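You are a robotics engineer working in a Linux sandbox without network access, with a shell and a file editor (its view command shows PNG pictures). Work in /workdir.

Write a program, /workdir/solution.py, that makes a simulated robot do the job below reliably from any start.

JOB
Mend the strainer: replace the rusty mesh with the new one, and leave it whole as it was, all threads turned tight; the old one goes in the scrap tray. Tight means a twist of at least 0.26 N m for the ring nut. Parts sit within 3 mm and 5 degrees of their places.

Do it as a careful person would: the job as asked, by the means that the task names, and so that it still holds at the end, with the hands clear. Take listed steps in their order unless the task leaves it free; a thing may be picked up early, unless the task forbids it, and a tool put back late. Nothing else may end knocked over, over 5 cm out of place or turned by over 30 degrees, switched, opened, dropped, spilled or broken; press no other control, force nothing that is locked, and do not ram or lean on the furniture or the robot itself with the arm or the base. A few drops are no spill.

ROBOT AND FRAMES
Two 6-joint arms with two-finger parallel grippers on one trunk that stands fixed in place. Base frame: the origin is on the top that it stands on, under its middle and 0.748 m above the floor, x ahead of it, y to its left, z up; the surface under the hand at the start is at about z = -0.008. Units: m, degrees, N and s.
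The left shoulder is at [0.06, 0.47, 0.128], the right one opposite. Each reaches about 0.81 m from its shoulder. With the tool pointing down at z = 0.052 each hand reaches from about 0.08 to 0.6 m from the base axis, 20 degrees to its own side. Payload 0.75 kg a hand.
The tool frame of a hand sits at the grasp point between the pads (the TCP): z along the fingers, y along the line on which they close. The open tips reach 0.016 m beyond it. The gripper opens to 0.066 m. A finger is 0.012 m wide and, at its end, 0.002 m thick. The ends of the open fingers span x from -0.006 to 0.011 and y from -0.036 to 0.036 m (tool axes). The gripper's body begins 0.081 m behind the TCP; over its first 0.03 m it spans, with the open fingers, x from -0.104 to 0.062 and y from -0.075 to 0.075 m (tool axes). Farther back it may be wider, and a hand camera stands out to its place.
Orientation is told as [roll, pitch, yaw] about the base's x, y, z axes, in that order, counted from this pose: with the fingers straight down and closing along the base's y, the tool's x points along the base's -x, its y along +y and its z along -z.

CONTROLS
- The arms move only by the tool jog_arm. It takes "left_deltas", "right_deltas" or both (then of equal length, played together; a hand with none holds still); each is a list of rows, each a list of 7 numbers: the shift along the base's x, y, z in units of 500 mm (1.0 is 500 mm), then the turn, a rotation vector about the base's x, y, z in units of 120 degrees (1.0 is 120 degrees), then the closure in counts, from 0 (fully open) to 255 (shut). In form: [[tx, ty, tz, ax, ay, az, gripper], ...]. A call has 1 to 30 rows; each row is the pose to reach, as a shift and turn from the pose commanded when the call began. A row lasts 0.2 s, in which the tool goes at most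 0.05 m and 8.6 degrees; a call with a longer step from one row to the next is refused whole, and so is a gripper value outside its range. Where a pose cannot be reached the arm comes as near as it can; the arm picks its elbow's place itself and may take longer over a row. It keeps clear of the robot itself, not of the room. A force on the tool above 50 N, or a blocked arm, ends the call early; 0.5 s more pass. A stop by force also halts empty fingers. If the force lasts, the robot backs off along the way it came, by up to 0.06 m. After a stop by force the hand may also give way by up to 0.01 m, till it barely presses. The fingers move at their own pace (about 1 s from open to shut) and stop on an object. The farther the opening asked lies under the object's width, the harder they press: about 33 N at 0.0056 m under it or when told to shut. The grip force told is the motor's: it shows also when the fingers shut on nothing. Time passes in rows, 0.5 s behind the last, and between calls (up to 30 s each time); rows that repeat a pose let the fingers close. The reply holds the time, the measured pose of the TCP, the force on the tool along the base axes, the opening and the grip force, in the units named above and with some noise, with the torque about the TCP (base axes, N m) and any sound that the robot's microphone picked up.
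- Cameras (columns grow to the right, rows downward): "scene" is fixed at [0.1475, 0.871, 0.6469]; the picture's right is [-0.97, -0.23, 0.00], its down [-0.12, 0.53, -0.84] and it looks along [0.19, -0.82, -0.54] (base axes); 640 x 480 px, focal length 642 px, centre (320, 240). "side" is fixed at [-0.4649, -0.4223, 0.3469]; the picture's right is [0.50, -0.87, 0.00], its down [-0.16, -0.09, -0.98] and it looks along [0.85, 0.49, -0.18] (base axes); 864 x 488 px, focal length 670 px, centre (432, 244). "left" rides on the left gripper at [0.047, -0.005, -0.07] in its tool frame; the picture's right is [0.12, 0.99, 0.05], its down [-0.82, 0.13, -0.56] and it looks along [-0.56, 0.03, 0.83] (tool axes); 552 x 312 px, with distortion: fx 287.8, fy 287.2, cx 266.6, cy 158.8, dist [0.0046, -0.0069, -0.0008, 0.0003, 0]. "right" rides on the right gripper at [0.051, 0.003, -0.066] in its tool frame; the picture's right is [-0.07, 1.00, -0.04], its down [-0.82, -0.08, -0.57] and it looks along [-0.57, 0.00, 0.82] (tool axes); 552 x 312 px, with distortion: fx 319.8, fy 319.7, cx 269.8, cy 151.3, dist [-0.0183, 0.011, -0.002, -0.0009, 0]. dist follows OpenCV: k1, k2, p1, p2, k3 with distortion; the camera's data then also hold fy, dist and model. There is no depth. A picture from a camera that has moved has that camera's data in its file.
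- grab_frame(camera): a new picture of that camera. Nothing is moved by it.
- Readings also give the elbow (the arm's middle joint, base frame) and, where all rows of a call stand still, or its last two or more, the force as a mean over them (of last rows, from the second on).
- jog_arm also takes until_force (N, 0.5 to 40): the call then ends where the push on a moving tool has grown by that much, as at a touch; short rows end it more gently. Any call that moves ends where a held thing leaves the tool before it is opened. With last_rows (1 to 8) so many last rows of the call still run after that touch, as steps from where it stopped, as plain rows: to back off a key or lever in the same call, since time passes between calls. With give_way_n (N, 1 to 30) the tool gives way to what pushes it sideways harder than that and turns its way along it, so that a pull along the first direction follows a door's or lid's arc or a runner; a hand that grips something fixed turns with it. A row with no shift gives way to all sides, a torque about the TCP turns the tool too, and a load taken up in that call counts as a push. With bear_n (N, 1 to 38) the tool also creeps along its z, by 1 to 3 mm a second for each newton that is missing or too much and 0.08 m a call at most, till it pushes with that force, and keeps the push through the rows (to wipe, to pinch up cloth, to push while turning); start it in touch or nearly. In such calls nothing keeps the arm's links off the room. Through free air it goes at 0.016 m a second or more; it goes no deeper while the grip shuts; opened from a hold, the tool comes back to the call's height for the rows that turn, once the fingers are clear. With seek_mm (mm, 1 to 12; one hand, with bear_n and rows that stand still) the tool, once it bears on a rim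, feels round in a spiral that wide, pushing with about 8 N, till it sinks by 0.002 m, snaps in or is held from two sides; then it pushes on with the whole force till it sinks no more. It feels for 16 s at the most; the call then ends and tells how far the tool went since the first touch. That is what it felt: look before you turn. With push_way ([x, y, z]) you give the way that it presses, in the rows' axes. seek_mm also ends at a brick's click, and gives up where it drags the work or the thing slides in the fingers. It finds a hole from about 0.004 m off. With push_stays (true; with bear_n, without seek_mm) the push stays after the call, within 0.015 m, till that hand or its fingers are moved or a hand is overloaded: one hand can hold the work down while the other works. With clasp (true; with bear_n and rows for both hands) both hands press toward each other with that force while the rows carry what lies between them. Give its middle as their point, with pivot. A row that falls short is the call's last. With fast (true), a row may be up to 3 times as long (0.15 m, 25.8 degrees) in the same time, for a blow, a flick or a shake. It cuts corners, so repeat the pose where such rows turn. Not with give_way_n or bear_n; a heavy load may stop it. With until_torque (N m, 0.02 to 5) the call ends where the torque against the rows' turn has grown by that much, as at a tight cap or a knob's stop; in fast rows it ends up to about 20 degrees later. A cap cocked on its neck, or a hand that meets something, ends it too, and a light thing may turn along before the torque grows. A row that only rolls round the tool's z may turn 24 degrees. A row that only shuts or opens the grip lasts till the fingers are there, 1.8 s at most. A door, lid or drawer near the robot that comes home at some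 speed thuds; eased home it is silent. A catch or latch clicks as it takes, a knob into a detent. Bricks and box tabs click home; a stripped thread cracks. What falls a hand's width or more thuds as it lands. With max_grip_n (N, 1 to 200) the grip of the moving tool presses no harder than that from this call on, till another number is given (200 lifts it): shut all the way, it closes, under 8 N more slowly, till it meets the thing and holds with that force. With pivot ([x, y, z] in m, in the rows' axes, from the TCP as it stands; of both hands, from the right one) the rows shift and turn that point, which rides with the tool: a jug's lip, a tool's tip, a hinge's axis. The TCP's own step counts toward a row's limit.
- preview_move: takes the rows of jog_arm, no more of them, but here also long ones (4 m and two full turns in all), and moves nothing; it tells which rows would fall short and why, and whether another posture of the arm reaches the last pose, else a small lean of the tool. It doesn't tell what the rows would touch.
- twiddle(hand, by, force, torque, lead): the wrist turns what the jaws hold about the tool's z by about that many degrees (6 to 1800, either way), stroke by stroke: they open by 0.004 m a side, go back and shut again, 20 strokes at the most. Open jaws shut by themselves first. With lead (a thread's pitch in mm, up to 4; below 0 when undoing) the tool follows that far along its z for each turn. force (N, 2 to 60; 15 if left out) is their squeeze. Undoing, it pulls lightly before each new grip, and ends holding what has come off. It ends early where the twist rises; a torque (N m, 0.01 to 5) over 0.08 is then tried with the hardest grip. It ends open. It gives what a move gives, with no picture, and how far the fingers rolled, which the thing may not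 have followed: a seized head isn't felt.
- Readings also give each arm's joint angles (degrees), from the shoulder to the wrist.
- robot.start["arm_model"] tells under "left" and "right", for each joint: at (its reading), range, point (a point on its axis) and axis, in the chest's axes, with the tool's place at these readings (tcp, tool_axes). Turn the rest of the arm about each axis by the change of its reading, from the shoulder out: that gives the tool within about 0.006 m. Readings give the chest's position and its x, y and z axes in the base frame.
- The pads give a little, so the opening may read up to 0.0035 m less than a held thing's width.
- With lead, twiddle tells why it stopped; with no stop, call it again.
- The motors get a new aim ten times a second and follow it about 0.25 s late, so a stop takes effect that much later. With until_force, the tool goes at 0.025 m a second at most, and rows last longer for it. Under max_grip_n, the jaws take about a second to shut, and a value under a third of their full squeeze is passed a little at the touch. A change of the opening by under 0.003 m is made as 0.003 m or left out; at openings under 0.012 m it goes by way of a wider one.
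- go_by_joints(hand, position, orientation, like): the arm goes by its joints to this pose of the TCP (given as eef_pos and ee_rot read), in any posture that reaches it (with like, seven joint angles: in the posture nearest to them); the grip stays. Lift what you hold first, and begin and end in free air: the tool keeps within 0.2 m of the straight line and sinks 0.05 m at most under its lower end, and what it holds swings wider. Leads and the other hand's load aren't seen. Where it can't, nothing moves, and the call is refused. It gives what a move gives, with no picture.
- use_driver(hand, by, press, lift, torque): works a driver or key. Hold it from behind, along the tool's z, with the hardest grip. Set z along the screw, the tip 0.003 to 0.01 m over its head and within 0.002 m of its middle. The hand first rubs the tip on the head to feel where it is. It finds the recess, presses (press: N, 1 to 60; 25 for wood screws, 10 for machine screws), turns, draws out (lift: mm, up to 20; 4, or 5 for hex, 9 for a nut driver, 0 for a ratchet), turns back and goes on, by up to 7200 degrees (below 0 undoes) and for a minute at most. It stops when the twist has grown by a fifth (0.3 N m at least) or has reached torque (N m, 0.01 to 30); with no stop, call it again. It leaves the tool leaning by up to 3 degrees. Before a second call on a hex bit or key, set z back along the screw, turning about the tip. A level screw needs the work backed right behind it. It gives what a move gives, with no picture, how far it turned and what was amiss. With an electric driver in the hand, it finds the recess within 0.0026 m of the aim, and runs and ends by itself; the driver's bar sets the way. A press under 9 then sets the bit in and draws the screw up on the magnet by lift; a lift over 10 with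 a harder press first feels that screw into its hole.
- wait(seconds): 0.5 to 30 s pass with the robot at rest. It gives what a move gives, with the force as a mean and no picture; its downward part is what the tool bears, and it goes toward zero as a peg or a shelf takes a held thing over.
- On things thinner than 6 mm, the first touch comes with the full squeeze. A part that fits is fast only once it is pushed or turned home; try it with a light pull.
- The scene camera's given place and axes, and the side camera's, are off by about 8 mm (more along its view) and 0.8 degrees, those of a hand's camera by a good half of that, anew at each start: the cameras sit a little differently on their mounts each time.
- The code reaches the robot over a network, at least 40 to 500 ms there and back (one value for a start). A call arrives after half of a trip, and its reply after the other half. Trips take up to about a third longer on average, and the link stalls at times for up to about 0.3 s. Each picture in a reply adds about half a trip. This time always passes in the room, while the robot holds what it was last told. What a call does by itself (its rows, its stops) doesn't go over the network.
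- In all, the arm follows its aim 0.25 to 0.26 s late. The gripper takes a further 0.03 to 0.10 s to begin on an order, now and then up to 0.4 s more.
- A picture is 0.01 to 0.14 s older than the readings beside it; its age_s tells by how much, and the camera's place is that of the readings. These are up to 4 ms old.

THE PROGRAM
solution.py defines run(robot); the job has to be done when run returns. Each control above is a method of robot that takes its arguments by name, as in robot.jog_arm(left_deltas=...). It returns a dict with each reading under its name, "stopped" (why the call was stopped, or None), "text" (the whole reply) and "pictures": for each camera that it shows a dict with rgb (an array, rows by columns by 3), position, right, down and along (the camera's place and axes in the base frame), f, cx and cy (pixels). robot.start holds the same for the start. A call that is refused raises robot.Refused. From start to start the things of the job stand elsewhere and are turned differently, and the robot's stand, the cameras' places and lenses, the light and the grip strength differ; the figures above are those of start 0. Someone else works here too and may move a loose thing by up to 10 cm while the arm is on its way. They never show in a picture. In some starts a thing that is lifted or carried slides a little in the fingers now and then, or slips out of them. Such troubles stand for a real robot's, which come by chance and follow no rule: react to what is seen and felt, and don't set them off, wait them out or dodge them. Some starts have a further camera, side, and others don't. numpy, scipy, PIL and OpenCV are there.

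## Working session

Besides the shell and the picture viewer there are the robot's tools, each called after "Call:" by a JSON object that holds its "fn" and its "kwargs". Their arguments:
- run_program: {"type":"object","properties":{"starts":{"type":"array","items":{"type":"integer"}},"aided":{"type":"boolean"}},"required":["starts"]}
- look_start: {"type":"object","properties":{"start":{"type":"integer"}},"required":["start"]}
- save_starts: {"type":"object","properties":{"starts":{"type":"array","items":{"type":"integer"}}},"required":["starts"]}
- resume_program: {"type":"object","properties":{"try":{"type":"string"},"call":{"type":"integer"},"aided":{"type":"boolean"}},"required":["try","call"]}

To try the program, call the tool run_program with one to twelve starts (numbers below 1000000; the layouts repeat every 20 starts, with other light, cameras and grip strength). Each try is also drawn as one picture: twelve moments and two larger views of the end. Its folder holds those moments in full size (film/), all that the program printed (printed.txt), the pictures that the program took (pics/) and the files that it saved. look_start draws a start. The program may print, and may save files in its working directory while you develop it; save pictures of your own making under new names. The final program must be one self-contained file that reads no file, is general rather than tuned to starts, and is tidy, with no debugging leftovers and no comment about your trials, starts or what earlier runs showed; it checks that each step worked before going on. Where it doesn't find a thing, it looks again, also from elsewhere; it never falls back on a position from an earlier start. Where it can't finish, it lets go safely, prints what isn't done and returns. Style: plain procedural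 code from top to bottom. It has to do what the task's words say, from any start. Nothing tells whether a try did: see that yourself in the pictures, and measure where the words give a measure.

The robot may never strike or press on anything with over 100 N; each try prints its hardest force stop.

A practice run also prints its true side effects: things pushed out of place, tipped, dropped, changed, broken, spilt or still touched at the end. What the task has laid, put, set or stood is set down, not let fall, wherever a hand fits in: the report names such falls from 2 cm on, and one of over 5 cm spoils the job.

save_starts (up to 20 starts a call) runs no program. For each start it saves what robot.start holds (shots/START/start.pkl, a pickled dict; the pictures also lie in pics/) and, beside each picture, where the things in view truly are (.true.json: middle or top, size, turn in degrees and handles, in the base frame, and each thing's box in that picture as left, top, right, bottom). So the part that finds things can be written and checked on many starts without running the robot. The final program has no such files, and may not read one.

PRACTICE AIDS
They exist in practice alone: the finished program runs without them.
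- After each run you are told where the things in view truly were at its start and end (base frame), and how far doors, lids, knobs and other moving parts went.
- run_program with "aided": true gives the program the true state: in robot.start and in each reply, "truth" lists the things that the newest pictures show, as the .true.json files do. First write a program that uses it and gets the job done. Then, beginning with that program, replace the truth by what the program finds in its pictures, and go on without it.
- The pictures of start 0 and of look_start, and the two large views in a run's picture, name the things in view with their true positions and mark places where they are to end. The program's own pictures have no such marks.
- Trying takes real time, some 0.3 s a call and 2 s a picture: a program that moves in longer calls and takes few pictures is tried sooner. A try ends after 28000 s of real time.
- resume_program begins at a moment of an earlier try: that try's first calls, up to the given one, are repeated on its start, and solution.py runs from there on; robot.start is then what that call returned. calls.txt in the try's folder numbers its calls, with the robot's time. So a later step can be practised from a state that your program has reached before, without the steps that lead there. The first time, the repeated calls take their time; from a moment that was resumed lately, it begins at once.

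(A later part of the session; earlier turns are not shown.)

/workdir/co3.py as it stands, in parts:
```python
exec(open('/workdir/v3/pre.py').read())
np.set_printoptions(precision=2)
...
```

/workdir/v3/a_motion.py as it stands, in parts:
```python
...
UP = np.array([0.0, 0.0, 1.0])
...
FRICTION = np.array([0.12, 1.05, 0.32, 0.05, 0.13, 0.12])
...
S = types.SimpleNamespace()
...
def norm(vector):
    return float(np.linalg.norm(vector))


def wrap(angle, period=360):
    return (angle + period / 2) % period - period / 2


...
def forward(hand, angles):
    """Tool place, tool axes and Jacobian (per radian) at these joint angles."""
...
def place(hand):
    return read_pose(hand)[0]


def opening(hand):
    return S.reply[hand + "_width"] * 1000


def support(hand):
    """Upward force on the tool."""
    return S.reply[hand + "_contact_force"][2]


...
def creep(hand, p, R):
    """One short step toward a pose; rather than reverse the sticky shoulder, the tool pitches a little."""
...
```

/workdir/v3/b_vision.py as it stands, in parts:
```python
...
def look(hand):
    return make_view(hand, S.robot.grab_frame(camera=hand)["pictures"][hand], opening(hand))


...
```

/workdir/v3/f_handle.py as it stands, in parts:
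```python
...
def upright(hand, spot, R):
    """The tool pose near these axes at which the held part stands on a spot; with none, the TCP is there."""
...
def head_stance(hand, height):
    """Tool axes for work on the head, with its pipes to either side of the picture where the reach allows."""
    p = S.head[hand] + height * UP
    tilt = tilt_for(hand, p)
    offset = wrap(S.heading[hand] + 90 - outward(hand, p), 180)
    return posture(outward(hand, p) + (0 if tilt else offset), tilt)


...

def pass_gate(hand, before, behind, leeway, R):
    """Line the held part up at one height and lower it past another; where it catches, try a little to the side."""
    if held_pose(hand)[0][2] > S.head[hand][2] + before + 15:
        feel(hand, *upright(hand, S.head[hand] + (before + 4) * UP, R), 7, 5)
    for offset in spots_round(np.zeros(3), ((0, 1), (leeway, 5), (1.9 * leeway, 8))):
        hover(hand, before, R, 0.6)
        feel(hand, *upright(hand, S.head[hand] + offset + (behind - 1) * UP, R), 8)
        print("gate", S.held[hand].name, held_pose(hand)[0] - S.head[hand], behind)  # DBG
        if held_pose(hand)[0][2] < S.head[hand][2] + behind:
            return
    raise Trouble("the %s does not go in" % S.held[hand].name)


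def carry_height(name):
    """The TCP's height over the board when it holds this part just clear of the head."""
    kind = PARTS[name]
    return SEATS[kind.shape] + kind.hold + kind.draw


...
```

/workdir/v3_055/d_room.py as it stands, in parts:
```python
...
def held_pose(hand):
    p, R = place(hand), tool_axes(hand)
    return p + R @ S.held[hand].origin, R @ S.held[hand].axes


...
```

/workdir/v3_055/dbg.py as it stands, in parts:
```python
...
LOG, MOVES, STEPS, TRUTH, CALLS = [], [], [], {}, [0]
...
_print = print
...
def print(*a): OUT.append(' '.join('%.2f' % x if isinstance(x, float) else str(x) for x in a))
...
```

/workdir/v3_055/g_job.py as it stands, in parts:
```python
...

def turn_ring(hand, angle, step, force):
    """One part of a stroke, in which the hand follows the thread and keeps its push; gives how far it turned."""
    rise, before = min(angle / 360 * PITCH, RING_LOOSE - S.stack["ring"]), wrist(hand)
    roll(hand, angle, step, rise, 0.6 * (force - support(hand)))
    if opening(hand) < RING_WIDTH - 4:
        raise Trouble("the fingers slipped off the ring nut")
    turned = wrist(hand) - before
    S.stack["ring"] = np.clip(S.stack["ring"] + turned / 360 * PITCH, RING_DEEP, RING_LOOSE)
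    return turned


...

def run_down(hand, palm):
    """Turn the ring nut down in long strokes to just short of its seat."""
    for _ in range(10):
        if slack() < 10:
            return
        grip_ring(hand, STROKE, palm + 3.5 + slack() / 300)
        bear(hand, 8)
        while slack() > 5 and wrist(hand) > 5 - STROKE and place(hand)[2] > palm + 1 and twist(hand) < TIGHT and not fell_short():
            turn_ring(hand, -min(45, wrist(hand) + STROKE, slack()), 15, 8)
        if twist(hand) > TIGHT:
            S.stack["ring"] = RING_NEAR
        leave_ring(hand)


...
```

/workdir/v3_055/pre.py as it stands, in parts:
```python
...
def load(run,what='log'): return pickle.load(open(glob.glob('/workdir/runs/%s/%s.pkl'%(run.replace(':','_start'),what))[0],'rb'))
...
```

```bash
cd /workdir; cat > hs.py <<'E'
exec(open('/workdir/v3/pre.py').read())
rows=[]
for d in sorted(sum([glob.glob('runs/%s_*/moves.pkl'%r) for r in sys.argv[1:]],[])):
    M=pickle.load(open(d,'rb')); L=pickle.load(open(d.replace('moves','log'),'rb'))
    H=[(l['move'],t['yaw'],np.array(t['centre'][:2])*1000) for l in L for t in l['truth'] or [] if 'head' in t['name']]
    for (a,ya,pa),(b,yb,pb) in zip(H,H[1:]):
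        s=[m for m in M[a:b] if 'turn_ring' in m['by']]
        if s:
            kind='tight' if 'tighten' in s[0]['by'] else 'down' if 'run_down' in s[0]['by'] else 'undo'
            F=[m['F'][2] for m in s]
            rows.append((kind,d[5:-10],wrap(yb-ya),min(F),np.mean(F),np.median([m['tw'] for m in s]),norm(pb-pa),F,(s[-1]['p']-s[0]['p'])[2]-(s[-1]['q1'][5]-s[0]['q1'][5])/180))
for kind in ('undo','down','tight'):
    r=[x for x in rows if x[0]==kind]
    if not r: continue
    print(kind,len(r),'turn pct',np.percentile([x[2] for x in r],[0,5,25,50,75,95,100]),'minF',np.percentile([x[3] for x in r],[0,5,25,50,75]),'sink',np.percentile([x[8] for x in r],[0,5,50,95,100]))
    for x in sorted(r,key=lambda x:-abs(x[2]))[:7]: print('  ',x[1],'%.0f min %.0f mean %.0f tw %.2f moved %.1f'%x[2:7],np.round(x[7][:8]))
E
python3 hs.py 049 050 053 062; cat v3/e_find.py | sed -n 1,175p
```

```text
undo 225 turn pct [-2. -1.  0.  0.  1.  2.  4.] minF [-1.  -0.2  1.9  3.6  5.3] sink [-3.8 -1.5 -0.5  2.3  2.6]
   049_start303 4 min 6 mean 18 tw -0.09 moved 5.0 [22. 27. 22. 25. 16.  6. 16. 14.]
   053_start324 4 min 7 mean 15 tw -0.04 moved 5.0 [25. 24. 22. 24.  8.  7.  8.  9.]
   050_start312 3 min 5 mean 17 tw -0.08 moved 4.5 [26. 27. 23. 23.  8.  5. 17. 13.]
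   050_start332 3 min -0 mean 8 tw -0.09 moved 4.1 [-0.  4.  7. 16. 14.]
   062_start6003 3 min 6 mean 16 tw -0.03 moved 4.2 [25. 28. 26. 24.  6.  9.  9.  6.]
   062_start6100 3 min -0 mean 6 tw -0.04 moved 2.2 [10.  6.  5.  8. -0.]
   062_start6318 3 min 5 mean 16 tw -0.07 moved 6.3 [26. 21. 22. 26.  8.  7.  5. 16.]
down 156 turn pct [-20.   -2.2  -1.   -0.5   0.    1.    3. ] minF [-1.9 -0.5  0.4  1.5  2.8] sink [-3.8 -3.5 -0.8  0.   0.3]
   062_start6007 -20 min -2 mean 5 tw 0.07 moved 2.2 [-2.  1.  3. 11. 13.  4.  4.]
   049_start305 -3 min 1 mean 9 tw 0.05 moved 2.8 [14.  1.  5. 10. 12.  7. 14.]
   050_start328 -3 min 2 mean 9 tw 0.04 moved 2.0 [15.  9.  2.  8.  9. 12.  6.]
   050_start330 -3 min 4 mean 9 tw 0.04 moved 2.8 [10.  9.  4.  9. 15.  9. 11.]
   050_start330 -3 min 4 mean 6 tw 0.05 moved 2.8 [ 4.  4.  4.  4.  5.  6. 16.]
   053_start333 -3 min 0 mean 5 tw 0.05 moved 2.8 [5. 0. 5. 9.]
   053_start339 -3 min 4 mean 7 tw 0.04 moved 3.6 [ 7.  4.  4. 11.]
tight 8 turn pct [-1. -1. -1. -1.  0.  0.  0.] minF [1.6 1.8 3.2 4.6 5.3] sink [-3.3 -3.2 -2.4 -0.6 -0.4]
   049_start238 -1 min 4 mean 13 tw 0.08 moved 1.4 [16.  9.  7. 16. 13.  8.  4.  9.]
   049_start238 -1 min 2 mean 9 tw 0.25 moved 0.0 [10.  2. 12.  9. 11. 12.]
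   050_start320 -1 min 6 mean 11 tw 0.07 moved 1.4 [10.  9.  6. 12. 11.  9.  8. 11.]
   053_start349 -1 min 5 mean 10 tw 0.06 moved 2.2 [10.  7.  8. 10. 15.  5. 10.  8.]
   053_start349 -1 min 4 mean 10 tw 0.07 moved 1.0 [ 7.  4. 12.  8. 10.  9.  8.  7.]
   053_start333 0 min 5 mean 11 tw 0.07 moved 2.0 [ 8.  6. 12. 10. 10.  8.  8.  8.]
   053_start349 0 min 2 mean 11 tw 0.07 moved 2.0 [ 7.  2. 15.  7.  9.  9. 17. 15.]


# ---------------------------------------------------------------- finding things

FAINT, DIM, SEEN, CLEAR, SURE = 0.13, 0.16, 0.2, 0.23, 0.27


def lose(hand):
    """Note that the held part has left the fingers; over the head, it has sunk onto that."""
    held, S.held[hand] = S.held[hand], None
    S.last_seen[held.name] = np.r_[place(hand)[:2], floor(hand)]
    if norm((place(hand) - S.head[hand])[:2]) < 10 and PARTS[held.name].stage == S.stage + 1:
        set_stage(S.stage + 1)


def between_pads(origin, axes):
    """A part's pose in the tool's axes once the pads have centred it."""
    return origin * [1, 0, 1], turn([0, bearing(axes[::-2, 2]), 0])


def refit(view, held):
    """How a held part sits now; it may have swung or slid in the fingers."""
    def fit_from(origin, axes, spread):
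        return track(view, held.stack, origin, axes, spread, (view.tcp - origin) @ axes[:, 2])

    narrow, wide = (1, 0.7, 1, 0.7, 1.5, 0.01), (4, 1, 5, 2, 9, 0.01)
    near = fit_from(view.tcp + view.tool @ held.origin, view.tool @ held.axes, narrow)
    origin, axes = between_pads(held.origin, held.axes)
    origin, axes = view.tcp + view.tool @ origin, view.tool @ axes
    overlap = PARTS[held.name].height + 16 - (view.tcp - origin) @ axes[:, 2]
    slid = best(judge(view, held.stack, origin - z * axes[:, 2], axes) for z in np.arange(0, max(overlap, 3), 0.5)).origin
    far = best([fit_from(origin, axes, wide), fit_from(slid, axes, narrow), fit_from(slid, axes, wide)])
    return far if far.score > near.score + 0.07 else near


def watch(hand):
    """Take a picture; if the hand holds a part, note how that now sits and leave it out of the view."""
    view, held = look(hand), S.held[hand]
    if held:
        if opening(hand) < 5:
            raise Trouble("the %s has left the fingers" % held.name)
        fit = refit(view, held)
        if norm(view.tool.T @ (fit.origin - view.tcp) - held.origin) > 4: print("SLID", held.name, view.tool.T @ (fit.origin - view.tcp) - held.origin)  # DBG
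        held.origin, held.axes = view.tool.T @ (fit.origin - view.tcp), view.tool.T @ fit.axes
        shadow = np.zeros(view.hidden.shape, np.uint8)
        cv2.fillConvexPoly(shadow, cv2.convexHull(pixels_of(view, hull(held.stack, fit.origin, fit.axes)).astype(np.int32)), 1)
        view.hidden |= cv2.dilate(shadow, np.ones((9, 9))) > 0
    return view


def windows(hand):
    """Where the camera best sees past the fingers and their load: so many open pixels round a ray in the tool's axes."""
    if not S.held[hand]:
        return [(0, np.array([-0.4, 0, 1]))]
    view, found = watch(hand), []
    room = cv2.distanceTransform(np.uint8(~view.hidden), cv2.DIST_L2, 5)
    for columns in (range(90, 270, 5), range(275, 455, 5)):
        column, row = max(itertools.product(columns, range(30, 100, 5)), key=lambda pixel: room[pixel[::-1]])
        found.append((room[row, column], rays_of(view, [column, row])[0] @ view.tool))
    return found


def gaze(hand, spot, height, yaw=None):
    """Look at a spot from at least this far above it. A loaded hand sees little, so it turns and tilts for a better view."""
    eye, ahead, options = S.mount[hand][0], outward(hand, spot), []
    swings, tilts = ((0, -40, 40, -80, 80), (0, 7, 14, 21)) if S.held[hand] else ([0], [0])
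    for (room, ray), swing, tilt in itertools.product(windows(hand), swings if yaw is None else [yaw - ahead], tilts):
        p, R = spot + height * UP, posture(ahead + swing, tilt)
        for _ in range(3):
            wanted = spot - R @ eye + R @ ray * (p + R @ eye - spot)[2] / (R @ ray)[2]
            p = drawn_in(hand, np.r_[wanted[:2] * max(1, 155 / norm(wanted[:2])), wanted[2]], R)
            p[2] = max(p[2], safe_height(hand, p, p))
        comfort = min(norm(p[:2]), 200) - stretch(hand, p) / 4 - 0.7 * abs(swing) - 2 * tilt
        options.append((3 * min(room, 60) - 2 * norm(p - wanted) + comfort, p, R))
    _, p, R = max(options, key=lambda option: option[0])
    travel(hand, drawn_in(hand, p, R), R)
    return watch(hand)


def in_work_area(hand, spot):
    return -40 < spot[0] < (S.head[hand][0] + 190 if hand in S.head else 400) and abs(spot[1]) < 380


def search(hand, near, height, detect, what):
    """Look at a place, then from higher up all round it, until a picture shows the thing."""
    spots = spots_round(near, ((0, 1), (100, 5), (190, 8)), outward(hand, near) + 180)
    for spot, above in [(near, height)] + [(spot, 235 - near[2]) for spot in spots if in_work_area(hand, spot)]:
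        found = detect(gaze(hand, spot, above))
        if found is not None:
            return found
    raise Trouble("the %s is nowhere to be seen" % what)


def close_fits(view, stack, places, spread, pivot, least=SEEN):
    """Close fits at the best of the scanned places, where the picture bears them out."""
    places = sorted(places, key=lambda entry: -entry[0])[:10]
    fits = [track(view, stack, origin, axes, spread, pivot) for _, origin, axes in places]
    return [fit for fit in fits if fit.score > least]


def has_colour(view, name, origin, axes):
    """Whether enough of a placed part has the part's colour."""
    kind = PARTS[name]
    patch, share = (kind.patch, 0.38) if axes[2, 2] > 0.9 else (LYING[kind.shape].patch, LYING[kind.shape].share)
    pixels = pixels_of(view, np.vstack([rim(radius, z, 12)[0] for radius, z in patch]) @ axes.T + origin)
    return lookup(coloured(view, kind.colour), pixels).sum() > share * max(lookup(~view.hidden, pixels).sum(), 6)


def shows_bore(view, fit):
    """Whether a placed mesh is dark where the camera should see into it."""
    way = fit.axes[:, 2]
    ends = [end for end, out in ((fit.origin, -way), (fit.origin + PARTS["new mesh"].height * way, way))
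            if (view.eye - end) @ out > 0.4 * norm(view.eye - end)]
    return all(lookup(coloured(view, "dark"), pixels_of(view, end)) for end in ends)


def detect_part(view, name, near, reach, least=DIM, yaws=np.linspace(0, 360, 19, endpoint=False)):
    """A loose part near a place: standing, or lying at one of these yaws with at least this score."""
    kind, ground = PARTS[name], np.r_[near[:2], floor(view.hand)]

    def likely(origin, axes):
        middle = origin + axes[:, 2] * kind.height / 2
        mirage = any(norm(middle - middle_of(name, fit)) < 20 and abs(axes[:, 2] @ fit.axes[:, 2]) > 0.95 for fit in S.mirages)
        in_the_open = min(norm((middle - S.head[view.hand])[:2]), norm(middle[:2])) > 53 and in_work_area(view.hand, middle)
        return in_the_open and not mirage and has_colour(view, name, origin, axes)

    def fits_near(stack, poses, spread, score):
        places = [entry for pose in poses for entry in scan(view, stack, *pose, reach) if entry[0] > FAINT and likely(*entry[1:])]
        return close_fits(view, stack, places, spread, kind.height / 2, score)

    fits = fits_near(kind.stack, [(ground, np.eye(3))], (2, 2, 3, 1, 1, 0.01), SEEN)
    for shape, slant in LYING[kind.shape].slants.items() if kind.shape in LYING else ():
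        attitudes = [about_z(yaw) @ turn([0, slant, 0]) for yaw in yaws]
        poses = [(ground + 8 * UP - axes[:, 2] * kind.height / 2, axes) for axes in attitudes]
        lying = fits_near({shape: 0}, poses, (4, 2, 2, 4, 1, 0.01), least)
        fits += [fit for fit in lying if fit.weakest > 0.04 and (name == "plug" or shows_bore(view, fit))]
    return clearest(fit for fit in fits if fit.seen > 0.7 and likely(fit.origin, fit.axes))


def middle_of(name, fit):
    return fit.origin + fit.axes[:, 2] * PARTS[name].height / 2


def stands(fit):
    return fit.axes[2, 2] > 0.9


def lying_axes(yaw, tilt, bank):
    """Tool axes for a part that lies along this yaw; the bank leans the hand to the side."""
    return turn(about_z(yaw)[:, 0] * bank) @ posture(yaw, tilt)


def lying_stance(hand, name, fit):
    """How much room and reach the hand lacks at a lying part, with the yaw, tilt and bank that suit it best."""
    middle, others, options = middle_of(name, fit), obstacles(hand, [name]), []
    ways_in = [(0, 35), (0, 25), (180, -25)] if name == "plug" else itertools.product((0, 180), (35, 20, 5))
    for (flip, tilt), bank in itertools.product(ways_in, (-15, 0, 15)):
        yaw = bearing(-fit.axes[:, 2]) + flip
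        R, way = lying_axes(yaw, tilt, bank), about_z(yaw)[:, 0]
        lack = max(0, abs(wrap(yaw - outward(hand, middle))) + 1.3 * abs(tilt) - 165)
        for distance in (0, 45, 85):
            p = middle - 17 * way + 10 * UP - distance * R[:, 2]
            reach = stretch(hand, p, R)
            lack = max(lack, 10 + distance / 4 - clearance(p, R, PARTS[name].gape, others), 185 - reach, reach + 45 - WRIST_REACH)
        options.append((tilt / 3 - abs(bank) / 5 - lack, lack, yaw, tilt, bank))
    return max(options)[1:]


def confirm(hand, name, fit):
    """Look at a find from close by; a lying mesh shows best by its dark bore."""
    middle = middle_of(name, fit)
    if stands(fit) or name == "plug":
        found = detect_part(gaze(hand, middle, PARTS[name].height + 45), name, middle, 45, FAINT)
    else:
        yaw = lying_stance(hand, name, fit)[1]
```

```bash
cd /workdir; sed -n '175,$p' v3/e_find.py
```

```text
        yaw = lying_stance(hand, name, fit)[1]
        view = gaze(hand, middle - 80 * about_z(yaw)[:, 0], 100, yaw)
        found = detect_part(view, name, middle, 45, FAINT, yaw + np.arange(-20, 21, 4))
    print("confirm", middle, fit.score, fit.weakest, stands(fit), found and (middle_of(name, found), found.score, found.weakest, stands(found)))  # DBG
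    if not found:
        S.mirages.append(fit)
    return found


def find_part(hand, name):
    """Search for a loose part and make sure of it."""
    S.loose.pop(name, None)
    S.mirages = []

    def detect(view):
        ahead = spots_at(view, [270, 110], floor(hand))[0]
        fit = detect_part(view, name, S.last_seen.get(name, view.tcp), 45) or detect_part(view, name, ahead, view.eye[2], FAINT)
        close = view.tcp[2] - floor(hand) < PARTS[name].height + 100
        return fit if not fit or close and stands(fit) else confirm(hand, name, fit)

    known = name in S.last_seen
    near = S.last_seen[name] if known else S.head[hand] + [-55, -70, 0]
    fit = search(hand, near, PARTS[name].height + 70 if known else 235, detect, name)
    S.loose[name] = S.last_seen[name] = np.r_[middle_of(name, fit)[:2], floor(hand)]
    return fit


def along_ray(view, fit, pivot):
    """A mesh shows its distance badly: more fits, begun nearer to the camera and farther from it."""
    ray = fit.origin + pivot * fit.axes[:, 2] - view.eye
    return [track(view, fit.stack, fit.origin + step * ray / norm(ray), fit.axes, (1.7, 1.7, 2, 2.5, 2.5, 0.01), pivot) for step in range(-18, 19, 3)]


def follow(view, name, fit, reach):
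    """Refresh the pose of a loose part, which has to be within this reach of where it was."""
    pivot, squat = PARTS[name].height / 2, name == "plug"
    spread = (2, 2, 0.5 if squat else 2.5, 0.5, 0.5, 0.01) if stands(fit) else (2.5, 2, 2, 3, 2.5 if squat else 0.5, 0.01)
    places = scan(view, fit.stack, fit.origin, fit.axes, 20) + [(1, fit.origin, fit.axes)]
    fits = close_fits(view, fit.stack, places, spread, pivot, SEEN if stands(fit) else FAINT)
    found = max(fits, key=lambda other: other.score - norm(other.origin - fit.origin) / 300, default=None)
    if found and not stands(fit) and not squat:
        found = best(other for other in along_ray(view, found, pivot) if other.score > DIM)
    if not found or norm((found.origin - fit.origin)[:2]) > reach:
        raise Trouble("the %s is not where it was" % name)
    return found


def note_head(view, fit):
    """Take over the head's place, for both hands if it has moved far, and, as it stands upright, the lean of the hand."""
    hand, level = view.hand, turn_onto(fit.axes[:, 2], UP)
    swing = about_z(outward(hand, view.tcp))
    S.lean[hand] = swing.T @ level @ swing @ S.lean[hand]
    S.head[hand] = view.tcp + level @ (fit.origin - view.tcp)
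    S.heading[hand] = bearing(fit.axes[:, 0])
    if norm((S.head.get(OTHER[hand], S.head[hand]) - S.head[hand])[:2]) > 35:
        S.head[OTHER[hand]], S.heading[OTHER[hand]] = np.r_[S.head[hand][:2], floor(OTHER[hand])], S.heading[hand]
    view.tool, view.axes, view.eye = level @ view.tool, level @ view.axes, view.tcp + level @ (view.eye - view.tcp)


def fit_head(view, spread):
    """The head about where it was; it may have slid and turned a little."""
    head, heading = S.head[view.hand], S.heading[view.hand]
    fit = track(view, S.stack, head, about_z(heading), spread, 60)
    if fit.score < SURE:
        rough = best(track(view, S.stack, head, about_z(heading + angle), (8, 8, *spread[2:5], 5), 60) for angle in range(-36, 37, 12))
        fit = best([fit, track(view, S.stack, rough.origin, rough.axes, spread, 60)])
    return fit


def sight_head(view, spread=(2.5, 2.5, 1.5, 0.3, 0.3, 2.5)):
    """Refresh the head's place, unless the hand's load hides it."""
    seen = judge(view, S.stack, S.head[view.hand], about_z(S.heading[view.hand])).seen
    if seen > 0.11:
        fit = fit_head(view, spread)
        if fit.score > min(SEEN, seen):
            note_head(view, fit)
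        elif seen > 0.25:
            raise Trouble("the strainer is not where it was")


def detect_head(view):
    """The strainer anywhere in a picture: by its knob, or else by its round parts."""
    hand = view.hand
    if S.stage == WHOLE:
        _, _, sizes, middles = cv2.connectedComponentsWithStats(coloured(view, "red").astype(np.uint8))
        spots = spots_at(view, middles, floor(hand) + 146)
        areas = sizes[:, 4] * (((spots - view.eye) @ view.axes[:, 2]) / view.picture["f"]) ** 2
        feet, pivot, spread = spots[(areas > 800) & (areas < 4000) & (sizes[:, 4] > 400)] - 146 * UP, 146, (8, 8, 8, 3, 3, 5)
    else:
        round_parts = {name: foot for name, foot in S.stack.items() if name != "head"}
        places = sorted(scan(view, round_parts, S.head[hand], np.eye(3), 160), key=lambda entry: -entry[0])
        feet, pivot, spread = [origin for _, origin, _ in places[:3]], 60, (3, 3, 4, 1.5, 1.5, 5)
    fits = [track(view, S.stack, foot, about_z(heading), spread, pivot) for foot in feet[:4] for heading in range(-180, 0, 15)]
    fits = close_fits(view, S.stack, [(fit.score, fit.origin, fit.axes) for fit in fits], (3, 3, 3, 1, 1, 2), pivot)
    fits = [fit for fit in fits if "bowl" not in S.loose or norm((fit.origin - S.loose["bowl"])[:2]) > 65]
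    return best(fit for fit in fits if fit.seen > 0.6 or S.held[hand] and fit.seen > 0.3 and fit.score > CLEAR)


def find_head(hand, yaw=None):
    """Get a good look at the strainer, searching for it if need be."""
    def detect(view):
        fit = detect_head(view)
        if fit:
            note_head(view, fit)
        return fit

    for higher, way in ((0, yaw), (0, None), (30, yaw), (60, None)):
        if hand in S.head:
            view = gaze(hand, S.head[hand] + 60 * UP, higher + (150 if S.stage == WHOLE else 115), way)
            fit = fit_head(view, (6, 6, 5, 1.3, 1.3, 5))
            if fit.score > CLEAR and fit.seen > 0.25:
                note_head(view, fit)
                sight_head(view)
                return view
        near = S.head.get(hand, next(iter(S.head.values()), np.array([210.0, 30, 0])))
        search(hand, near + 60 * UP, 180, detect, "strainer")
    raise Trouble("the strainer cannot be made out")


def square_up(hand):
    """Find how far the hand is truly rolled from its reading, by how the head shifts as the hand moves aside."""
    p, R, head = place(hand), tool_axes(hand), S.head[hand]
    aside = max((p + 75 * way * R[:, 1] for way in (-1, 1)), key=lambda q: norm(q[:2]))
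    glide(hand, drawn_in(hand, aside, R), R)
    sight_head(watch(hand), (5, 5, 2, 0.1, 0.1, 2))
    step = place(hand) - p
    error = wrap(bearing(step) - bearing(step + head - S.head[hand]))
    print("skew", hand, error, step, S.head[hand] - head)  # DBG
    if abs(error) < 9:
        S.skew[hand] -= error
        S.heading[hand] += error
        S.head[hand] = p + about_z(error) @ (head - p)


def gauge(view, name):
    """How far above its seat and how aslant a part sits on the head; None if it is not there."""
    head, kind = S.head[view.hand], PARTS[name]
    shape = max(kind.stack, key=kind.stack.get)
    fit = track(view, {shape: 0}, head + SEATS[shape] * UP, np.eye(3), (0.3, 0.3, 3, 2.5, 2.5, 0.01), 8)
    fit.origin = fit.origin - kind.stack[shape] * fit.axes[:, 2]
    print("gauge", name, fit.score, has_colour(view, name, fit.origin, fit.axes), fit.origin[2] - head[2] - SEATS[kind.shape], norm(turn_of(turn_onto(fit.axes[:, 2], UP))))  # DBG
    if fit.score < SEEN or not has_colour(view, name, fit.origin, fit.axes):
        return None
    return fit.origin[2] - head[2] - SEATS[kind.shape], norm(turn_of(turn_onto(fit.axes[:, 2], UP)))


CELL, CELLS = 5.0, 141


def cells_round(middle):
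    """The cells of a level map round a place."""
    steps = (np.arange(CELLS) - CELLS // 2) * CELL
    return middle + np.stack([*np.meshgrid(steps, steps, indexing="ij"), np.zeros((CELLS, CELLS))], -1)


def detect_tray(view):
    """The middle of the tray's floor: a yellow patch of its size with the board round it."""
    cells = cells_round(np.r_[view.tcp[:2], floor(view.hand) + 12])
    pixels = pixels_of(view, cells)
    yellow, board, seen = [lookup(mask, pixels).astype(np.float32) for mask in (coloured(view, "yellow"), coloured(view, "board"), ~view.hidden)]
    radius = np.hypot(*np.mgrid[-19:20, -19:20]) * CELL
    disc, border = radius < 58, (radius > 76) & (radius < 95)
    score = cv2.filter2D(2 * yellow - seen, -1, disc / disc.sum())
    score *= cv2.filter2D(board - 0.3 * seen - yellow, -1, border / border.sum()) > 0
    index = np.unravel_index(score.argmax(), score.shape)
    return cells[index] - 8 * UP if score[index] > 0.55 else None


def find_tray(hand):
    near = S.head[hand] + [80, -170, 0] if S.tray is None else S.tray
    S.tray = search(hand, near, 220, detect_tray, "scrap tray")


def fitter(name):
    """The hand that takes this part off the head and puts it on."""
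    return S.worker if name == "bowl" else "left" if name == "plug" else "right"


def free_spot(hand, name):
    """A bare place on the board, well away from the head, where this hand can put a part for its fitter to fetch."""
    head = S.head[hand]
    cells, free = cells_round(head), np.zeros((CELLS, CELLS), bool)
    p = np.r_[head[:2], max(head[2] + 210, safe_height(hand, head, head))]
    travel(hand, drawn_in(hand, p, DOWN), posture(outward(hand, head)))
    for angle in (0, 50, 100, 150):
        roll(hand, -np.sign(outward(hand, head)) * angle - wrist(hand))
        view = watch(hand)
        free |= lookup(cv2.medianBlur(coloured(view, "board").astype(np.uint8), 5), pixels_of(view, cells)) > 0
    roll(hand, -outward(hand, head) - wrist(hand))
    room = cv2.distanceTransform(free.astype(np.uint8), cv2.DIST_L2, 5) * CELL
    for spot, radius, _ in obstacles(hand):
        room = np.minimum(room, np.linalg.norm((cells - spot)[..., :2], axis=2) - radius)
    away, *reaches = [np.linalg.norm((cells - spot)[..., :2], axis=2) for spot in (head, shoulder(hand), shoulder(fitter(name)))]
    radius, merit = PARTS[name].radius, np.minimum(room, 70) - away / 15 - np.abs(cells - head)[..., 0] / 20
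    for gap, reach in ((95, 540), (70, 560)):
        usable = (room > radius + 12) & (away > gap + radius) & (np.minimum(*reaches) > 260) & (np.maximum(*reaches) < reach)
        if usable.any():
            return cells[usable][merit[usable].argmax()]
    raise Trouble("there is no room to put the %s down" % name)
```

```bash
cd /workdir; cat v3/b_vision.py | sed -n '/^def outline/,$p'; cat xp/seat9.py | head -40
```

```text
def outline(view, stack, origin, axes):
    """A placed stack's edge points, their pixels and the way that each edge runs in the picture."""
    points, tangents = edges_of(stack, (view.eye - origin) @ axes)
    points = points @ axes.T + origin
    pixels = pixels_of(view, points)
    along = pixels_of(view, points + 0.05 * tangents @ axes.T) - pixels
    return points, pixels, along / (np.linalg.norm(along, axis=1)[:, None] + 1e-12)


def sides_of(view, pixels, origin, axes):
    """Weights that average an outline's points over each of its four sides."""
    a, b = pixels_of(view, [origin, origin + axes[:, 2]])
    offsets = pixels - (pixels.min(0) + pixels.max(0)) / 2
    angles = np.degrees(np.arctan2(offsets[:, 1], offsets[:, 0])) - bearing(b - a)
    member = (np.round(angles / 90) % 4)[:, None] == np.arange(4)
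    return member / np.maximum(member.sum(0), 1)


def judge(view, stack, origin, axes):
    """A placed stack with scores for how well the picture bears it out, in all and on its weakest side."""
    _, pixels, along = outline(view, stack, origin, axes)
    seen = lookup(~view.hidden, pixels)
    merit = lookup(view.edges, pixels, along) * seen
    return types.SimpleNamespace(stack=stack, origin=origin, axes=axes, seen=seen.mean(), score=merit.sum() / max(seen.sum(), 0.3 * len(seen)),
                                 weakest=(merit @ sides_of(view, pixels, origin, axes)).min())


def best(fits):
    return max(fits, key=lambda fit: fit.score, default=None)


def clearest(fits):
    return max(fits, key=lambda fit: fit.score + fit.weakest + fit.seen / 5, default=None)


def track(view, stack, origin, axes, spread, pivot=0.0):
    """Fit a stack's edges to the picture, from a guess with this spread (shift and turn, in the stack's axes)."""
    spread, centre = np.array(spread, float), pivot * UP

    def pose(x):
        R = axes @ turn(x[3:])
        return origin + axes @ (centre + x[:3]) - R @ centre, R

    def measure(x, reach):
        p, R = pose(x)
        points, pixels, along = outline(view, stack, p, R)
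        keep = lookup(~view.hidden, pixels)
        keep[0] |= not keep.any()
        points, pixels, along = (points[keep] - p) @ R, pixels[keep], along[keep]
        normals = along[:, ::-1] * [1, -1]
        lines = [profiles(view.image, pixels + side * along, normals, reach) for side in (-1.2, 0, 1.2)]
        moved = [pixels_of(view, points @ R.T + p) for p, R in map(pose, x + np.eye(6) / 100)]
        return lines[0][0], np.linalg.norm(sum(slopes for _, slopes in lines) / 3, axis=2), ((moved - pixels) * normals).sum(2).T * 100

    offsets, slopes, J = measure(np.zeros(6), 45)
    merit = slopes / (slopes + 12)
    merit -= cv2.blur(merit, (25, 1))
    random, trials, rows = np.random.default_rng(0), np.zeros((1, 6)), np.arange(len(J))
    for count, blur, scale in ((6000, 5, 1), (3000, 3.6, 0.4), (2000, 2.4, 0.16), (1500, 1.6, 0.064)):
        soft = cv2.GaussianBlur(merit, (0, 1), sigmaX=blur, sigmaY=0.01)
        trials = trials[random.integers(len(trials), size=count)] + random.normal(size=(count, 6)) * spread * scale
        index = np.clip(np.round((trials @ J.T - offsets[0]) * 2).astype(int), 0, len(offsets) - 1)
        score = soft[rows, index].mean(1) - 0.001 * ((trials / spread) ** 2).sum(1)
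        trials = trials[np.argsort(-score)[:count // 100]]
    x = trials[0]
    for reach in (3, 2.5, 2, 1.5):
        offsets, slopes, J = measure(x, reach)
        offset, strength = peaks(offsets, slopes)
        step, scale = np.zeros(6), reach / 4
        for _ in range(4):
            error = J @ step - offset
            weight = (strength > 4) * strength / (strength + 8) / (scale ** 2 + error ** 2) / 2
            step -= np.linalg.solve(J.T @ (J * weight[:, None]) + np.diag(spread ** -2), J.T @ (weight * error) + (x + step) / spread ** 2)
        x = x + step
    return judge(view, stack, *pose(x))


def scan(view, stack, origin, axes, reach, plane=np.eye(3)[:, :2]):
    """Score the places of a stack on a plane round a guess; gives (score, origin, axes) for each tile of it."""
    edges, results = view.edges * ~view.hidden, []
    tile = float(np.clip(norm(origin - view.eye) / 6, 20, 45))
    count = int(np.ceil(reach / tile - 0.5))
    for shift in tile * (np.argwhere(np.ones((2 * count + 1,) * 2)) - count):
        p = origin + plane @ shift
        distance = (p - view.eye) @ view.axes[:, 2]
        if norm(shift) > reach + tile / 2 or not 40 < distance < 520 or norm((p - view.eye) @ view.axes[:, :2] * [1, 1.5]) > 1.5 * distance:
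            continue
        points, pixels, along = outline(view, stack, p, axes)
        side = int(np.clip(tile * view.picture["f"] / distance / 1.5, 4, 40))
        steps = (np.argwhere(np.ones((side, side))) + 0.5) / side - 0.5
        J = np.array([pixels_of(view, points + way * tile / 2) - pixels_of(view, points - way * tile / 2) for way in plane.T])
        sides = lookup(edges, pixels + np.tensordot(steps, J, 1), along) @ sides_of(view, pixels, p, axes)
        score = sides.mean(1) + sides.min(1)
        results.append((float(score.max()), p + tile * plane @ steps[score.argmax()], axes))
    return results

def survey(): pass
def open_up():
  for hand in HANDS:
    take_turn(hand); find_head(hand); square_up(hand); S.worker=hand
    if stretch(hand,S.head[hand]+185*UP)>WRIST_REACH-14: continue
    find_head(hand); R = head_stance(hand, 180)
    come_over(hand, 180, R); hover(hand, 125, R, 1.5); hover(hand, 95, R, 0.9); palm=floor(hand)+76.3
    for w in (-135,-90,-45,0,45,90,135):
        R=swivel(hand,w,palm+16)
        for off,h in ((3,17),(3,11),(-3,11),(-3,17)):
            settle(hand, np.r_[(S.head[hand] - off * R[:, 0])[:2], palm + h], R, 0.6, 1); rest(hand)
            ring_and_bowl(hand); LOG[-1]['note']=(w,off,h)
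    R=swivel(hand,0,palm+16); glide(hand,place(hand)+90*UP,R)
  raise SystemError
```

```bash
cd /workdir; cp -r v3 v3_062; cat > /tmp/a.py <<'E'
exec(open('/workdir/v3/pre.py').read())
import zlib,base64
L=load('062:6115'); M=load('062:6115','moves')
st=L[97]['state']; vars(S).update(st)
m=M[376]; st['aim']['right']=forward('right',m['q1']+m['l1'])[:2]
# rebuild the strain
s=st['strain']['right']
for m in M[373:377]:
    moved=m['q1']-m['q0']; s=np.where(np.abs(moved)>np.maximum(0.07,FRICTION/4),np.sign(moved)*FRICTION,np.clip(s+m['l1']-m['l0'],-FRICTION,FRICTION))
st['strain']['right']=s
blob=base64.b64encode(zlib.compress(pickle.dumps(st))).decode()
open('xp/jolt_state.py','w').write('''
BLOB=%r
def begin(robot):
    vars(S).update(pickle.loads(zlib.decompress(base64.b64decode(BLOB)))); S.robot=robot; S.reply=robot.start
def tell(tag,pic=True):
    hand='right'
    T=[]
    if pic:
        look(hand); T=['%%s %%s y%%.0f t%%d'%%(t['name'][-4:],np.round(np.array(t['centre'])*1000).astype(int),t['yaw'],t['tilt']) for t in LOG[-1]['truth'] if t['name'][-4:] in ('bowl',' nut','head')]
    _print(tag,S.reply['t'],held_pose(hand)[0]-S.head[hand],S.reply[hand+'_contact_force'],opening(hand),*T)
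'''%blob)
E
python3 /tmp/a.py; cat xp/jolt_state.py > xp/jolt1.py; cat >> xp/jolt1.py <<'E'
def survey():
    hand='right'; R=head_stance(hand,carry_height('bowl'))
    p,R=upright(hand,S.head[hand]+53*UP,R)
    tell('start')
    try:
        for i in range(14):
            creep(hand,np.r_[p[:2],place(hand)[2]-0.7],R); tell(i)
            if support(hand)>6: break
    except Trouble as e: _print(e); tell('after')
    raise SystemError
E
python3 mk3.py extra=xp/jolt1.py
```

```text
(no output)
```

Call:
{"fn": "resume_program", "kwargs": {"try": "062_start6115", "call": 475, "aided": true}}

```text
start 6115: the program ran to its end; ended at 606 s after 25 calls; force stops 0; side effects: wf bowl is still touched; picture: runs/063_start6115/film.png
truly, at the start (base frame, m): new mesh middle [0.097, -0.242, 0.033], turned -20.0 degrees; swirl plug middle [0.169, -0.026, 0.11], turned -98.0 degrees; strainer bowl middle [0.169, -0.026, 0.103], turned -98.0 degrees; ring nut middle [0.169, -0.026, 0.062], turned -98.0 degrees; drain knob middle [0.169, -0.026, 0.147], turned -98.0 degrees; rusty mesh middle [0.169, -0.026, 0.079], turned -98.0 degrees; scrap top [0.278, -0.201, 0.01], turned 101.0 degrees; folded teal t-shirt middle [0.414, -0.525, 0.033], turned 82.0 degrees; teal t-shirt middle [0.492, -0.249, 0.03], its own corners (two of the hem, then the upper outer ends) [[0.571, -0.256, -0.001], [0.498, -0.254, -0.001], [0.457, -0.145, -0.001], [0.535, -0.333, -0.001]], the middle of its top edge [0.412, -0.214, 0.003], 20% lying open; scrap tray middle [0.278, -0.201, 0.017], turned 101.0 degrees; folded teal t-shirt middle [0.413, -0.519, 0.012], turned 81.0 degrees; linen tray middle [0.414, -0.522, 0.004], turned 82.0 degrees; strainer leaflet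 middle [0.554, 0.178, 0.13], turned -100.0 degrees; strainer board middle [0.233, -0.035, 0.002], turned -98.0 degrees
truly, at the end (base frame, m): new mesh middle [0.169, -0.029, 0.079], turned -112.0 degrees; swirl plug middle [0.168, -0.029, 0.11], turned -98.0 degrees; strainer bowl middle [0.167, -0.029, 0.104], turned -97.0 degrees; ring nut middle [0.169, -0.029, 0.068], turned -66.0 degrees; drain knob middle [0.167, -0.029, 0.147], turned -97.0 degrees; rusty mesh middle [0.273, -0.204, 0.037], turned 138.0 degrees; scrap top [0.278, -0.201, 0.01], turned 101.0 degrees; strainer head middle [0.169, -0.029, 0.036], turned -98.0 degrees; strainer board middle [0.233, -0.035, 0.002], turned -98.0 degrees; scrap tray middle [0.278, -0.201, 0.017], turned 101.0 degrees; sock airer board middle [0.144, -0.022, -0.256], turned -98.0 degrees; teal t-shirt middle [0.492, -0.249, 0.03], its own corners (two of the hem, then the upper outer ends) [[0.571, -0.256, -0.001], [0.498, -0.254, -0.001], [0.457, -0.145, -0.001], [0.535, -0.333, -0.001]], the middle of its top edge [0.412, -0.214, 0.003], 20% lying open; strainer leaflet middle [0.554, 0.178, 0.13], turned -100.0 degrees
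start 592.5 [-0.3  0.8 59.7] [-0.3, -0.2, 0.3] 38.0 bowl [168 -28 114] y-97 t1  nut [169 -28  72] y-35 t1 head [169 -29  36] y-98 t0
0 593.6 [-0.3 -0.7 57.5] [-0.4, 1.2, 0.9] 38.0 bowl [168 -29 112] y-97 t0  nut [169 -30  70] y-35 t0 head [169 -29  36] y-98 t0
1 594.8 [ 0.5 -0.7 57.5] [-0.4, -0.3, -0.1] 38.0 bowl [168 -29 112] y-97 t0  nut [169 -30  70] y-35 t0 head [169 -29  36] y-98 t0
2 595.9 [-0.3  0.1 55.7] [0.1, -2.3, -1.3] 38.0 bowl [168 -28 109] y-97 t1  nut [169 -29  68] y-66 t0 head [169 -29  36] y-98 t0
3 597.0 [-0.1  0.5 55.6] [1.5, -0.1, 1.1] 38.0 bowl [168 -28 109] y-97 t1  nut [169 -29  68] y-66 t0 head [169 -29  36] y-98 t0
4 598.2 [-0.2 -0.5 53.8] [0.9, 2.1, 0.7] 38.0 bowl [167 -29 107] y-97 t1  nut [169 -29  68] y-66 t0 head [169 -29  36] y-98 t0
5 599.3 [-0.1 -0.  52.5] [0.1, 0.5, 0.3] 38.0 bowl [168 -29 106] y-97 t1  nut [169 -29  68] y-66 t0 head [169 -29  36] y-98 t0
6 600.5 [-0.1 -0.  52.5] [0.5, -0.5, 0.5] 38.0 bowl [168 -29 106] y-97 t1  nut [169 -29  68] y-66 t0 head [169 -29  36] y-98 t0
7 601.6 [ 0.1  0.3 52.5] [-0.2, 0.7, 0.5] 38.0 bowl [168 -29 106] y-97 t1  nut [169 -29  68] y-66 t0 head [169 -29  36] y-98 t0
8 602.7 [ 0.6  0.6 52.2] [0.4, 0.0, 0.2] 38.0 bowl [168 -28 105] y-97 t2  nut [169 -29  68] y-66 t0 head [169 -29  36] y-98 t0
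9 603.9 [ 0.  -0.7 50.1] [0.9, 1.4, 5.1] 38.0 bowl [167 -29 104] y-97 t1  nut [169 -29  68] y-66 t0 head [169 -29  36] y-98 t0
10 605.0 [-0.  -0.4 50.1] [0.6, -1.4, 4.1] 38.0 bowl [168 -29 104] y-97 t1  nut [169 -29  68] y-66 t0 head [169 -29  36] y-98 t0
11 606.1 [ 0.1 -0.3 50.3] [1.2, -2.9, 9.8] 38.0 bowl [167 -29 104] y-97 t1  nut [169 -29  68] y-66 t0 head [169 -29  36] y-98 t0
END  steps 1 t 606.1 L 13 M 12
```

```bash
cd /workdir; cat > /tmp/a.py <<'E'
exec(open('/workdir/v3/pre.py').read())
for d in sorted(glob.glob('runs/0[4-6]*/log.pkl'))[-90:]:
    L=pickle.load(open(d,'rb'))
    s=[i for i,l in enumerate(L) if 'pass_gate' in l['tag'] and l['width']>30 and l['truth']]
    if s and s[-1]+1<len(L):
        o=[]
        for l in L[s[-1]:s[-1]+2]:
            T={t['name'][-4:]:t for t in l['truth']}
            if ' nut' in T and 'head' in T and 'bowl' in T: o.append((wrap(T[' nut']['yaw']-T['head']['yaw']),norm((np.array(T['bowl']['centre'])-T[' nut']['centre'])[:2])*1000,np.array(T['head']['centre'])*1000))
        if len(o)==2: print(d[5:-8].replace('_start',':'),'%.0f>%.0f o%.1f h%.0f'%(o[0][0],o[1][0],o[0][1],norm(o[1][2]-o[0][2])),end='; ')
E
python3 /tmp/a.py; cat xp/jolt_state.py > xp/jolt2.py; cat >> xp/jolt2.py <<'E'
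def survey():
    hand='right'; R=head_stance(hand,carry_height('bowl'))
    p,R=upright(hand,S.head[hand]+53*UP,R)
    try:
        for k in range(6):
            for i in range(8):
                creep(hand,np.r_[p[:2],place(hand)[2]-2],R)
                if support(hand)>6 or held_pose(hand)[0][2]<S.head[hand][2]+55: break
            tell('down')
            for i in range(5):
                creep(hand,np.r_[p[:2],place(hand)[2]+2.5],R)
                if support(hand)<-6 or held_pose(hand)[0][2]>S.head[hand][2]+61: break
            tell('up')
    except Trouble as e: _print(e); tell('after')
    raise SystemError
E
python3 mk3.py extra=xp/jolt2.py
```

```text
045:212 38>38 o1.0 h0; 045:216 53>53 o1.0 h0; 045:218 59>59 o0.0 h0; 045:5010 62>59 o1.4 h1; 047:201 58>59 o1.4 h0; 047:203 52>82 o1.0 h1; 047:204 42>37 o1.0 h1; 047:205 69>69 o1.0 h0; 047:207 47>47 o1.0 h0; 047:208 96>119 o1.4 h1; 047:211 58>60 o1.0 h2; 047:213 55>64 o1.4 h0; 047:214 130>129 o1.0 h1; 047:215 58>58 o1.0 h0; 047:217 56>61 o1.4 h0; 047:219 46>46 o2.0 h1; 048:220 60>70 o1.4 h1; 048:222 53>49 o1.0 h0; 048:236 63>81 o2.0 h1; 048:289 102>101 o0.0 h1; 049:226 71>95 o1.0 h0; 049:238 66>60 o1.4 h1; 049:301 53>51 o0.0 h0; 049:303 60>59 o1.0 h1; 049:305 58>58 o1.0 h1; 049:307 49>41 o0.0 h0; 049:311 102>99 o0.0 h1; 049:313 102>90 o1.4 h1; 049:317 115>121 o2.0 h1; 050:312 53>68 o1.0 h0; 050:320 61>55 o1.0 h2; 050:322 24>4 o1.0 h0; 050:323 65>59 o0.0 h1; 050:326 68>73 o1.0 h1; 050:328 53>59 o2.0 h0; 050:329 55>57 o1.0 h1; 050:330 57>59 o2.2 h0; 050:332 53>53 o1.0 h0; 050:352 60>49 o1.4 h0; 053:324 52>56 o1.4 h1; 053:325 67>67 o2.2 h1; 053:333 57>57 o0.0 h0; 053:334 130>130 o1.4 h0; 053:335 43>101 o1.0 h0; 053:336 51>51 o1.0 h0; 053:338 59>80 o1.0 h1; 053:339 98>99 o1.4 h0; 053:349 53>52 o1.0 h1; 062:406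 72>64 o1.0 h1; 062:6003 55>66 o0.0 h0; 062:6007 57>57 o1.0 h0; 062:6012 63>71 o1.0 h14; 062:6100 -129>-89 o0.0 h1; 062:6105 56>57 o1.4 h1; 062:6114 115>114 o1.0 h0; 062:6115 63>117 o1.4 h149; 062:6201 57>67 o2.2 h1; 062:6212 63>65 o1.0 h0; 062:6308 55>54 o1.4 h1; 062:6318 58>58 o1.0 h1; 
```

Call:
{"fn": "resume_program", "kwargs": {"try": "062_start6115", "call": 475, "aided": true}}

```text
start 6115: the program ran to its end; ended at 645 s after 64 calls; force stops 0; side effects: wf bowl is still touched; picture: runs/064_start6115/film.png
truly, at the start (base frame, m): new mesh middle [0.097, -0.242, 0.033], turned -20.0 degrees; swirl plug middle [0.169, -0.026, 0.11], turned -98.0 degrees; strainer bowl middle [0.169, -0.026, 0.103], turned -98.0 degrees; ring nut middle [0.169, -0.026, 0.062], turned -98.0 degrees; drain knob middle [0.169, -0.026, 0.147], turned -98.0 degrees; rusty mesh middle [0.169, -0.026, 0.079], turned -98.0 degrees; scrap top [0.278, -0.201, 0.01], turned 101.0 degrees; folded teal t-shirt middle [0.414, -0.525, 0.033], turned 82.0 degrees; teal t-shirt middle [0.492, -0.249, 0.03], its own corners (two of the hem, then the upper outer ends) [[0.571, -0.256, -0.001], [0.498, -0.254, -0.001], [0.457, -0.145, -0.001], [0.535, -0.333, -0.001]], the middle of its top edge [0.412, -0.214, 0.003], 20% lying open; scrap tray middle [0.278, -0.201, 0.017], turned 101.0 degrees; folded teal t-shirt middle [0.413, -0.519, 0.012], turned 81.0 degrees; linen tray middle [0.414, -0.522, 0.004], turned 82.0 degrees; strainer leaflet middle [0.554, 0.178, 0.13], turned -100.0 degrees; strainer board middle [0.233, -0.035, 0.002], turned -98.0 degrees
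truly, at the end (base frame, m): new mesh middle [0.169, -0.028, 0.079], turned -112.0 degrees; swirl plug middle [0.168, -0.029, 0.11], turned -98.0 degrees; strainer bowl middle [0.167, -0.029, 0.116], turned -92.0 degrees; ring nut middle [0.168, -0.028, 0.074], turned -31.0 degrees; drain knob middle [0.167, -0.03, 0.16], turned -92.0 degrees; rusty mesh middle [0.274, -0.204, 0.037], turned 138.0 degrees; scrap top [0.278, -0.201, 0.01], turned 101.0 degrees; strainer head middle [0.168, -0.028, 0.036], turned -99.0 degrees; strainer board middle [0.233, -0.035, 0.002], turned -98.0 degrees; scrap tray middle [0.278, -0.201, 0.017], turned 101.0 degrees; sock airer board middle [0.144, -0.022, -0.256], turned -98.0 degrees; teal t-shirt middle [0.492, -0.249, 0.03], its own corners (two of the hem, then the upper outer ends) [[0.571, -0.256, -0.001], [0.498, -0.254, -0.001], [0.457, -0.145, -0.001], [0.535, -0.333, -0.001]], the middle of its top edge [0.412, -0.214, 0.003], 20% lying open; strainer leaflet middle [0.554, 0.178, 0.13], turned -100.0 degrees
down 594.4 [ 0.9 -0.8 54.4] [0.3, 1.2, 1.2] 38.0 bowl [169 -29 108] y-97 t1  nut [169 -28  68] y-37 t0 head [169 -28  36] y-98 t0
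up 599.5 [ 0.   1.3 62.2] [0.7, 3.2, -2.5] 38.0 bowl [167 -28 116] y-97 t1  nut [169 -26  75] y-37 t1 head [169 -28  36] y-98 t0
down 603.6 [-0.5 -0.6 54.8] [-0.7, 0.5, 0.4] 38.0 bowl [168 -29 109] y-97 t1  nut [169 -28  68] y-37 t0 head [169 -28  36] y-98 t0
up 606.7 [-0.1 -0.1 61.7] [0.2, -0.4, -3.2] 38.0 bowl [168 -29 116] y-97 t1  nut [169 -28  74] y-37 t1 head [169 -28  36] y-98 t0
down 610.7 [-0.1  0.3 54.5] [-1.1, -3.8, -1.5] 37.6 bowl [167 -28 108] y-94 t2  nut [168 -28  68] y-30 t0 head [168 -28  36] y-98 t0
up 614.8 [-1.1  0.4 62.3] [1.5, 5.1, -2.0] 37.6 bowl [166 -28 116] y-93 t2  nut [168 -27  74] y-31 t2 head [168 -28  36] y-98 t0
down 620.9 [-0.1 -0.5 53.1] [-0.8, -4.7, -1.2] 37.6 bowl [167 -29 106] y-93 t1  nut [168 -28  68] y-33 t0 head [168 -28  36] y-99 t0
up 626.0 [ 0.1  0.6 62. ] [1.8, 3.7, -1.4] 37.6 bowl [167 -28 115] y-93 t2  nut [169 -27  74] y-32 t2 head [168 -28  36] y-99 t0
down 631.0 [ 0.5  0.2 54.5] [-0.2, 1.0, 1.7] 37.6 bowl [168 -29 108] y-93 t1  nut [169 -28  68] y-43 t0 head [169 -28  36] y-99 t0
up 635.1 [ 0.1 -0.1 61.3] [0.0, 4.3, -1.7] 37.6 bowl [168 -29 114] y-93 t1  nut [168 -29  73] y-42 t1 head [169 -28  36] y-99 t0
down 640.1 [ 0.4  0.4 54. ] [-1.1, -4.3, -1.6] 37.199999999999996 bowl [168 -29 107] y-92 t1  nut [168 -28  68] y-31 t0 head [168 -28  36] y-99 t0
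up 645.1 [-0.2 -0.  63.1] [0.6, 4.0, -1.2] 37.199999999999996 bowl [167 -29 116] y-92 t1  nut [168 -28  74] y-31 t1 head [168 -28  36] y-99 t0
END  steps 1 t 645.1 L 12 M 52
```

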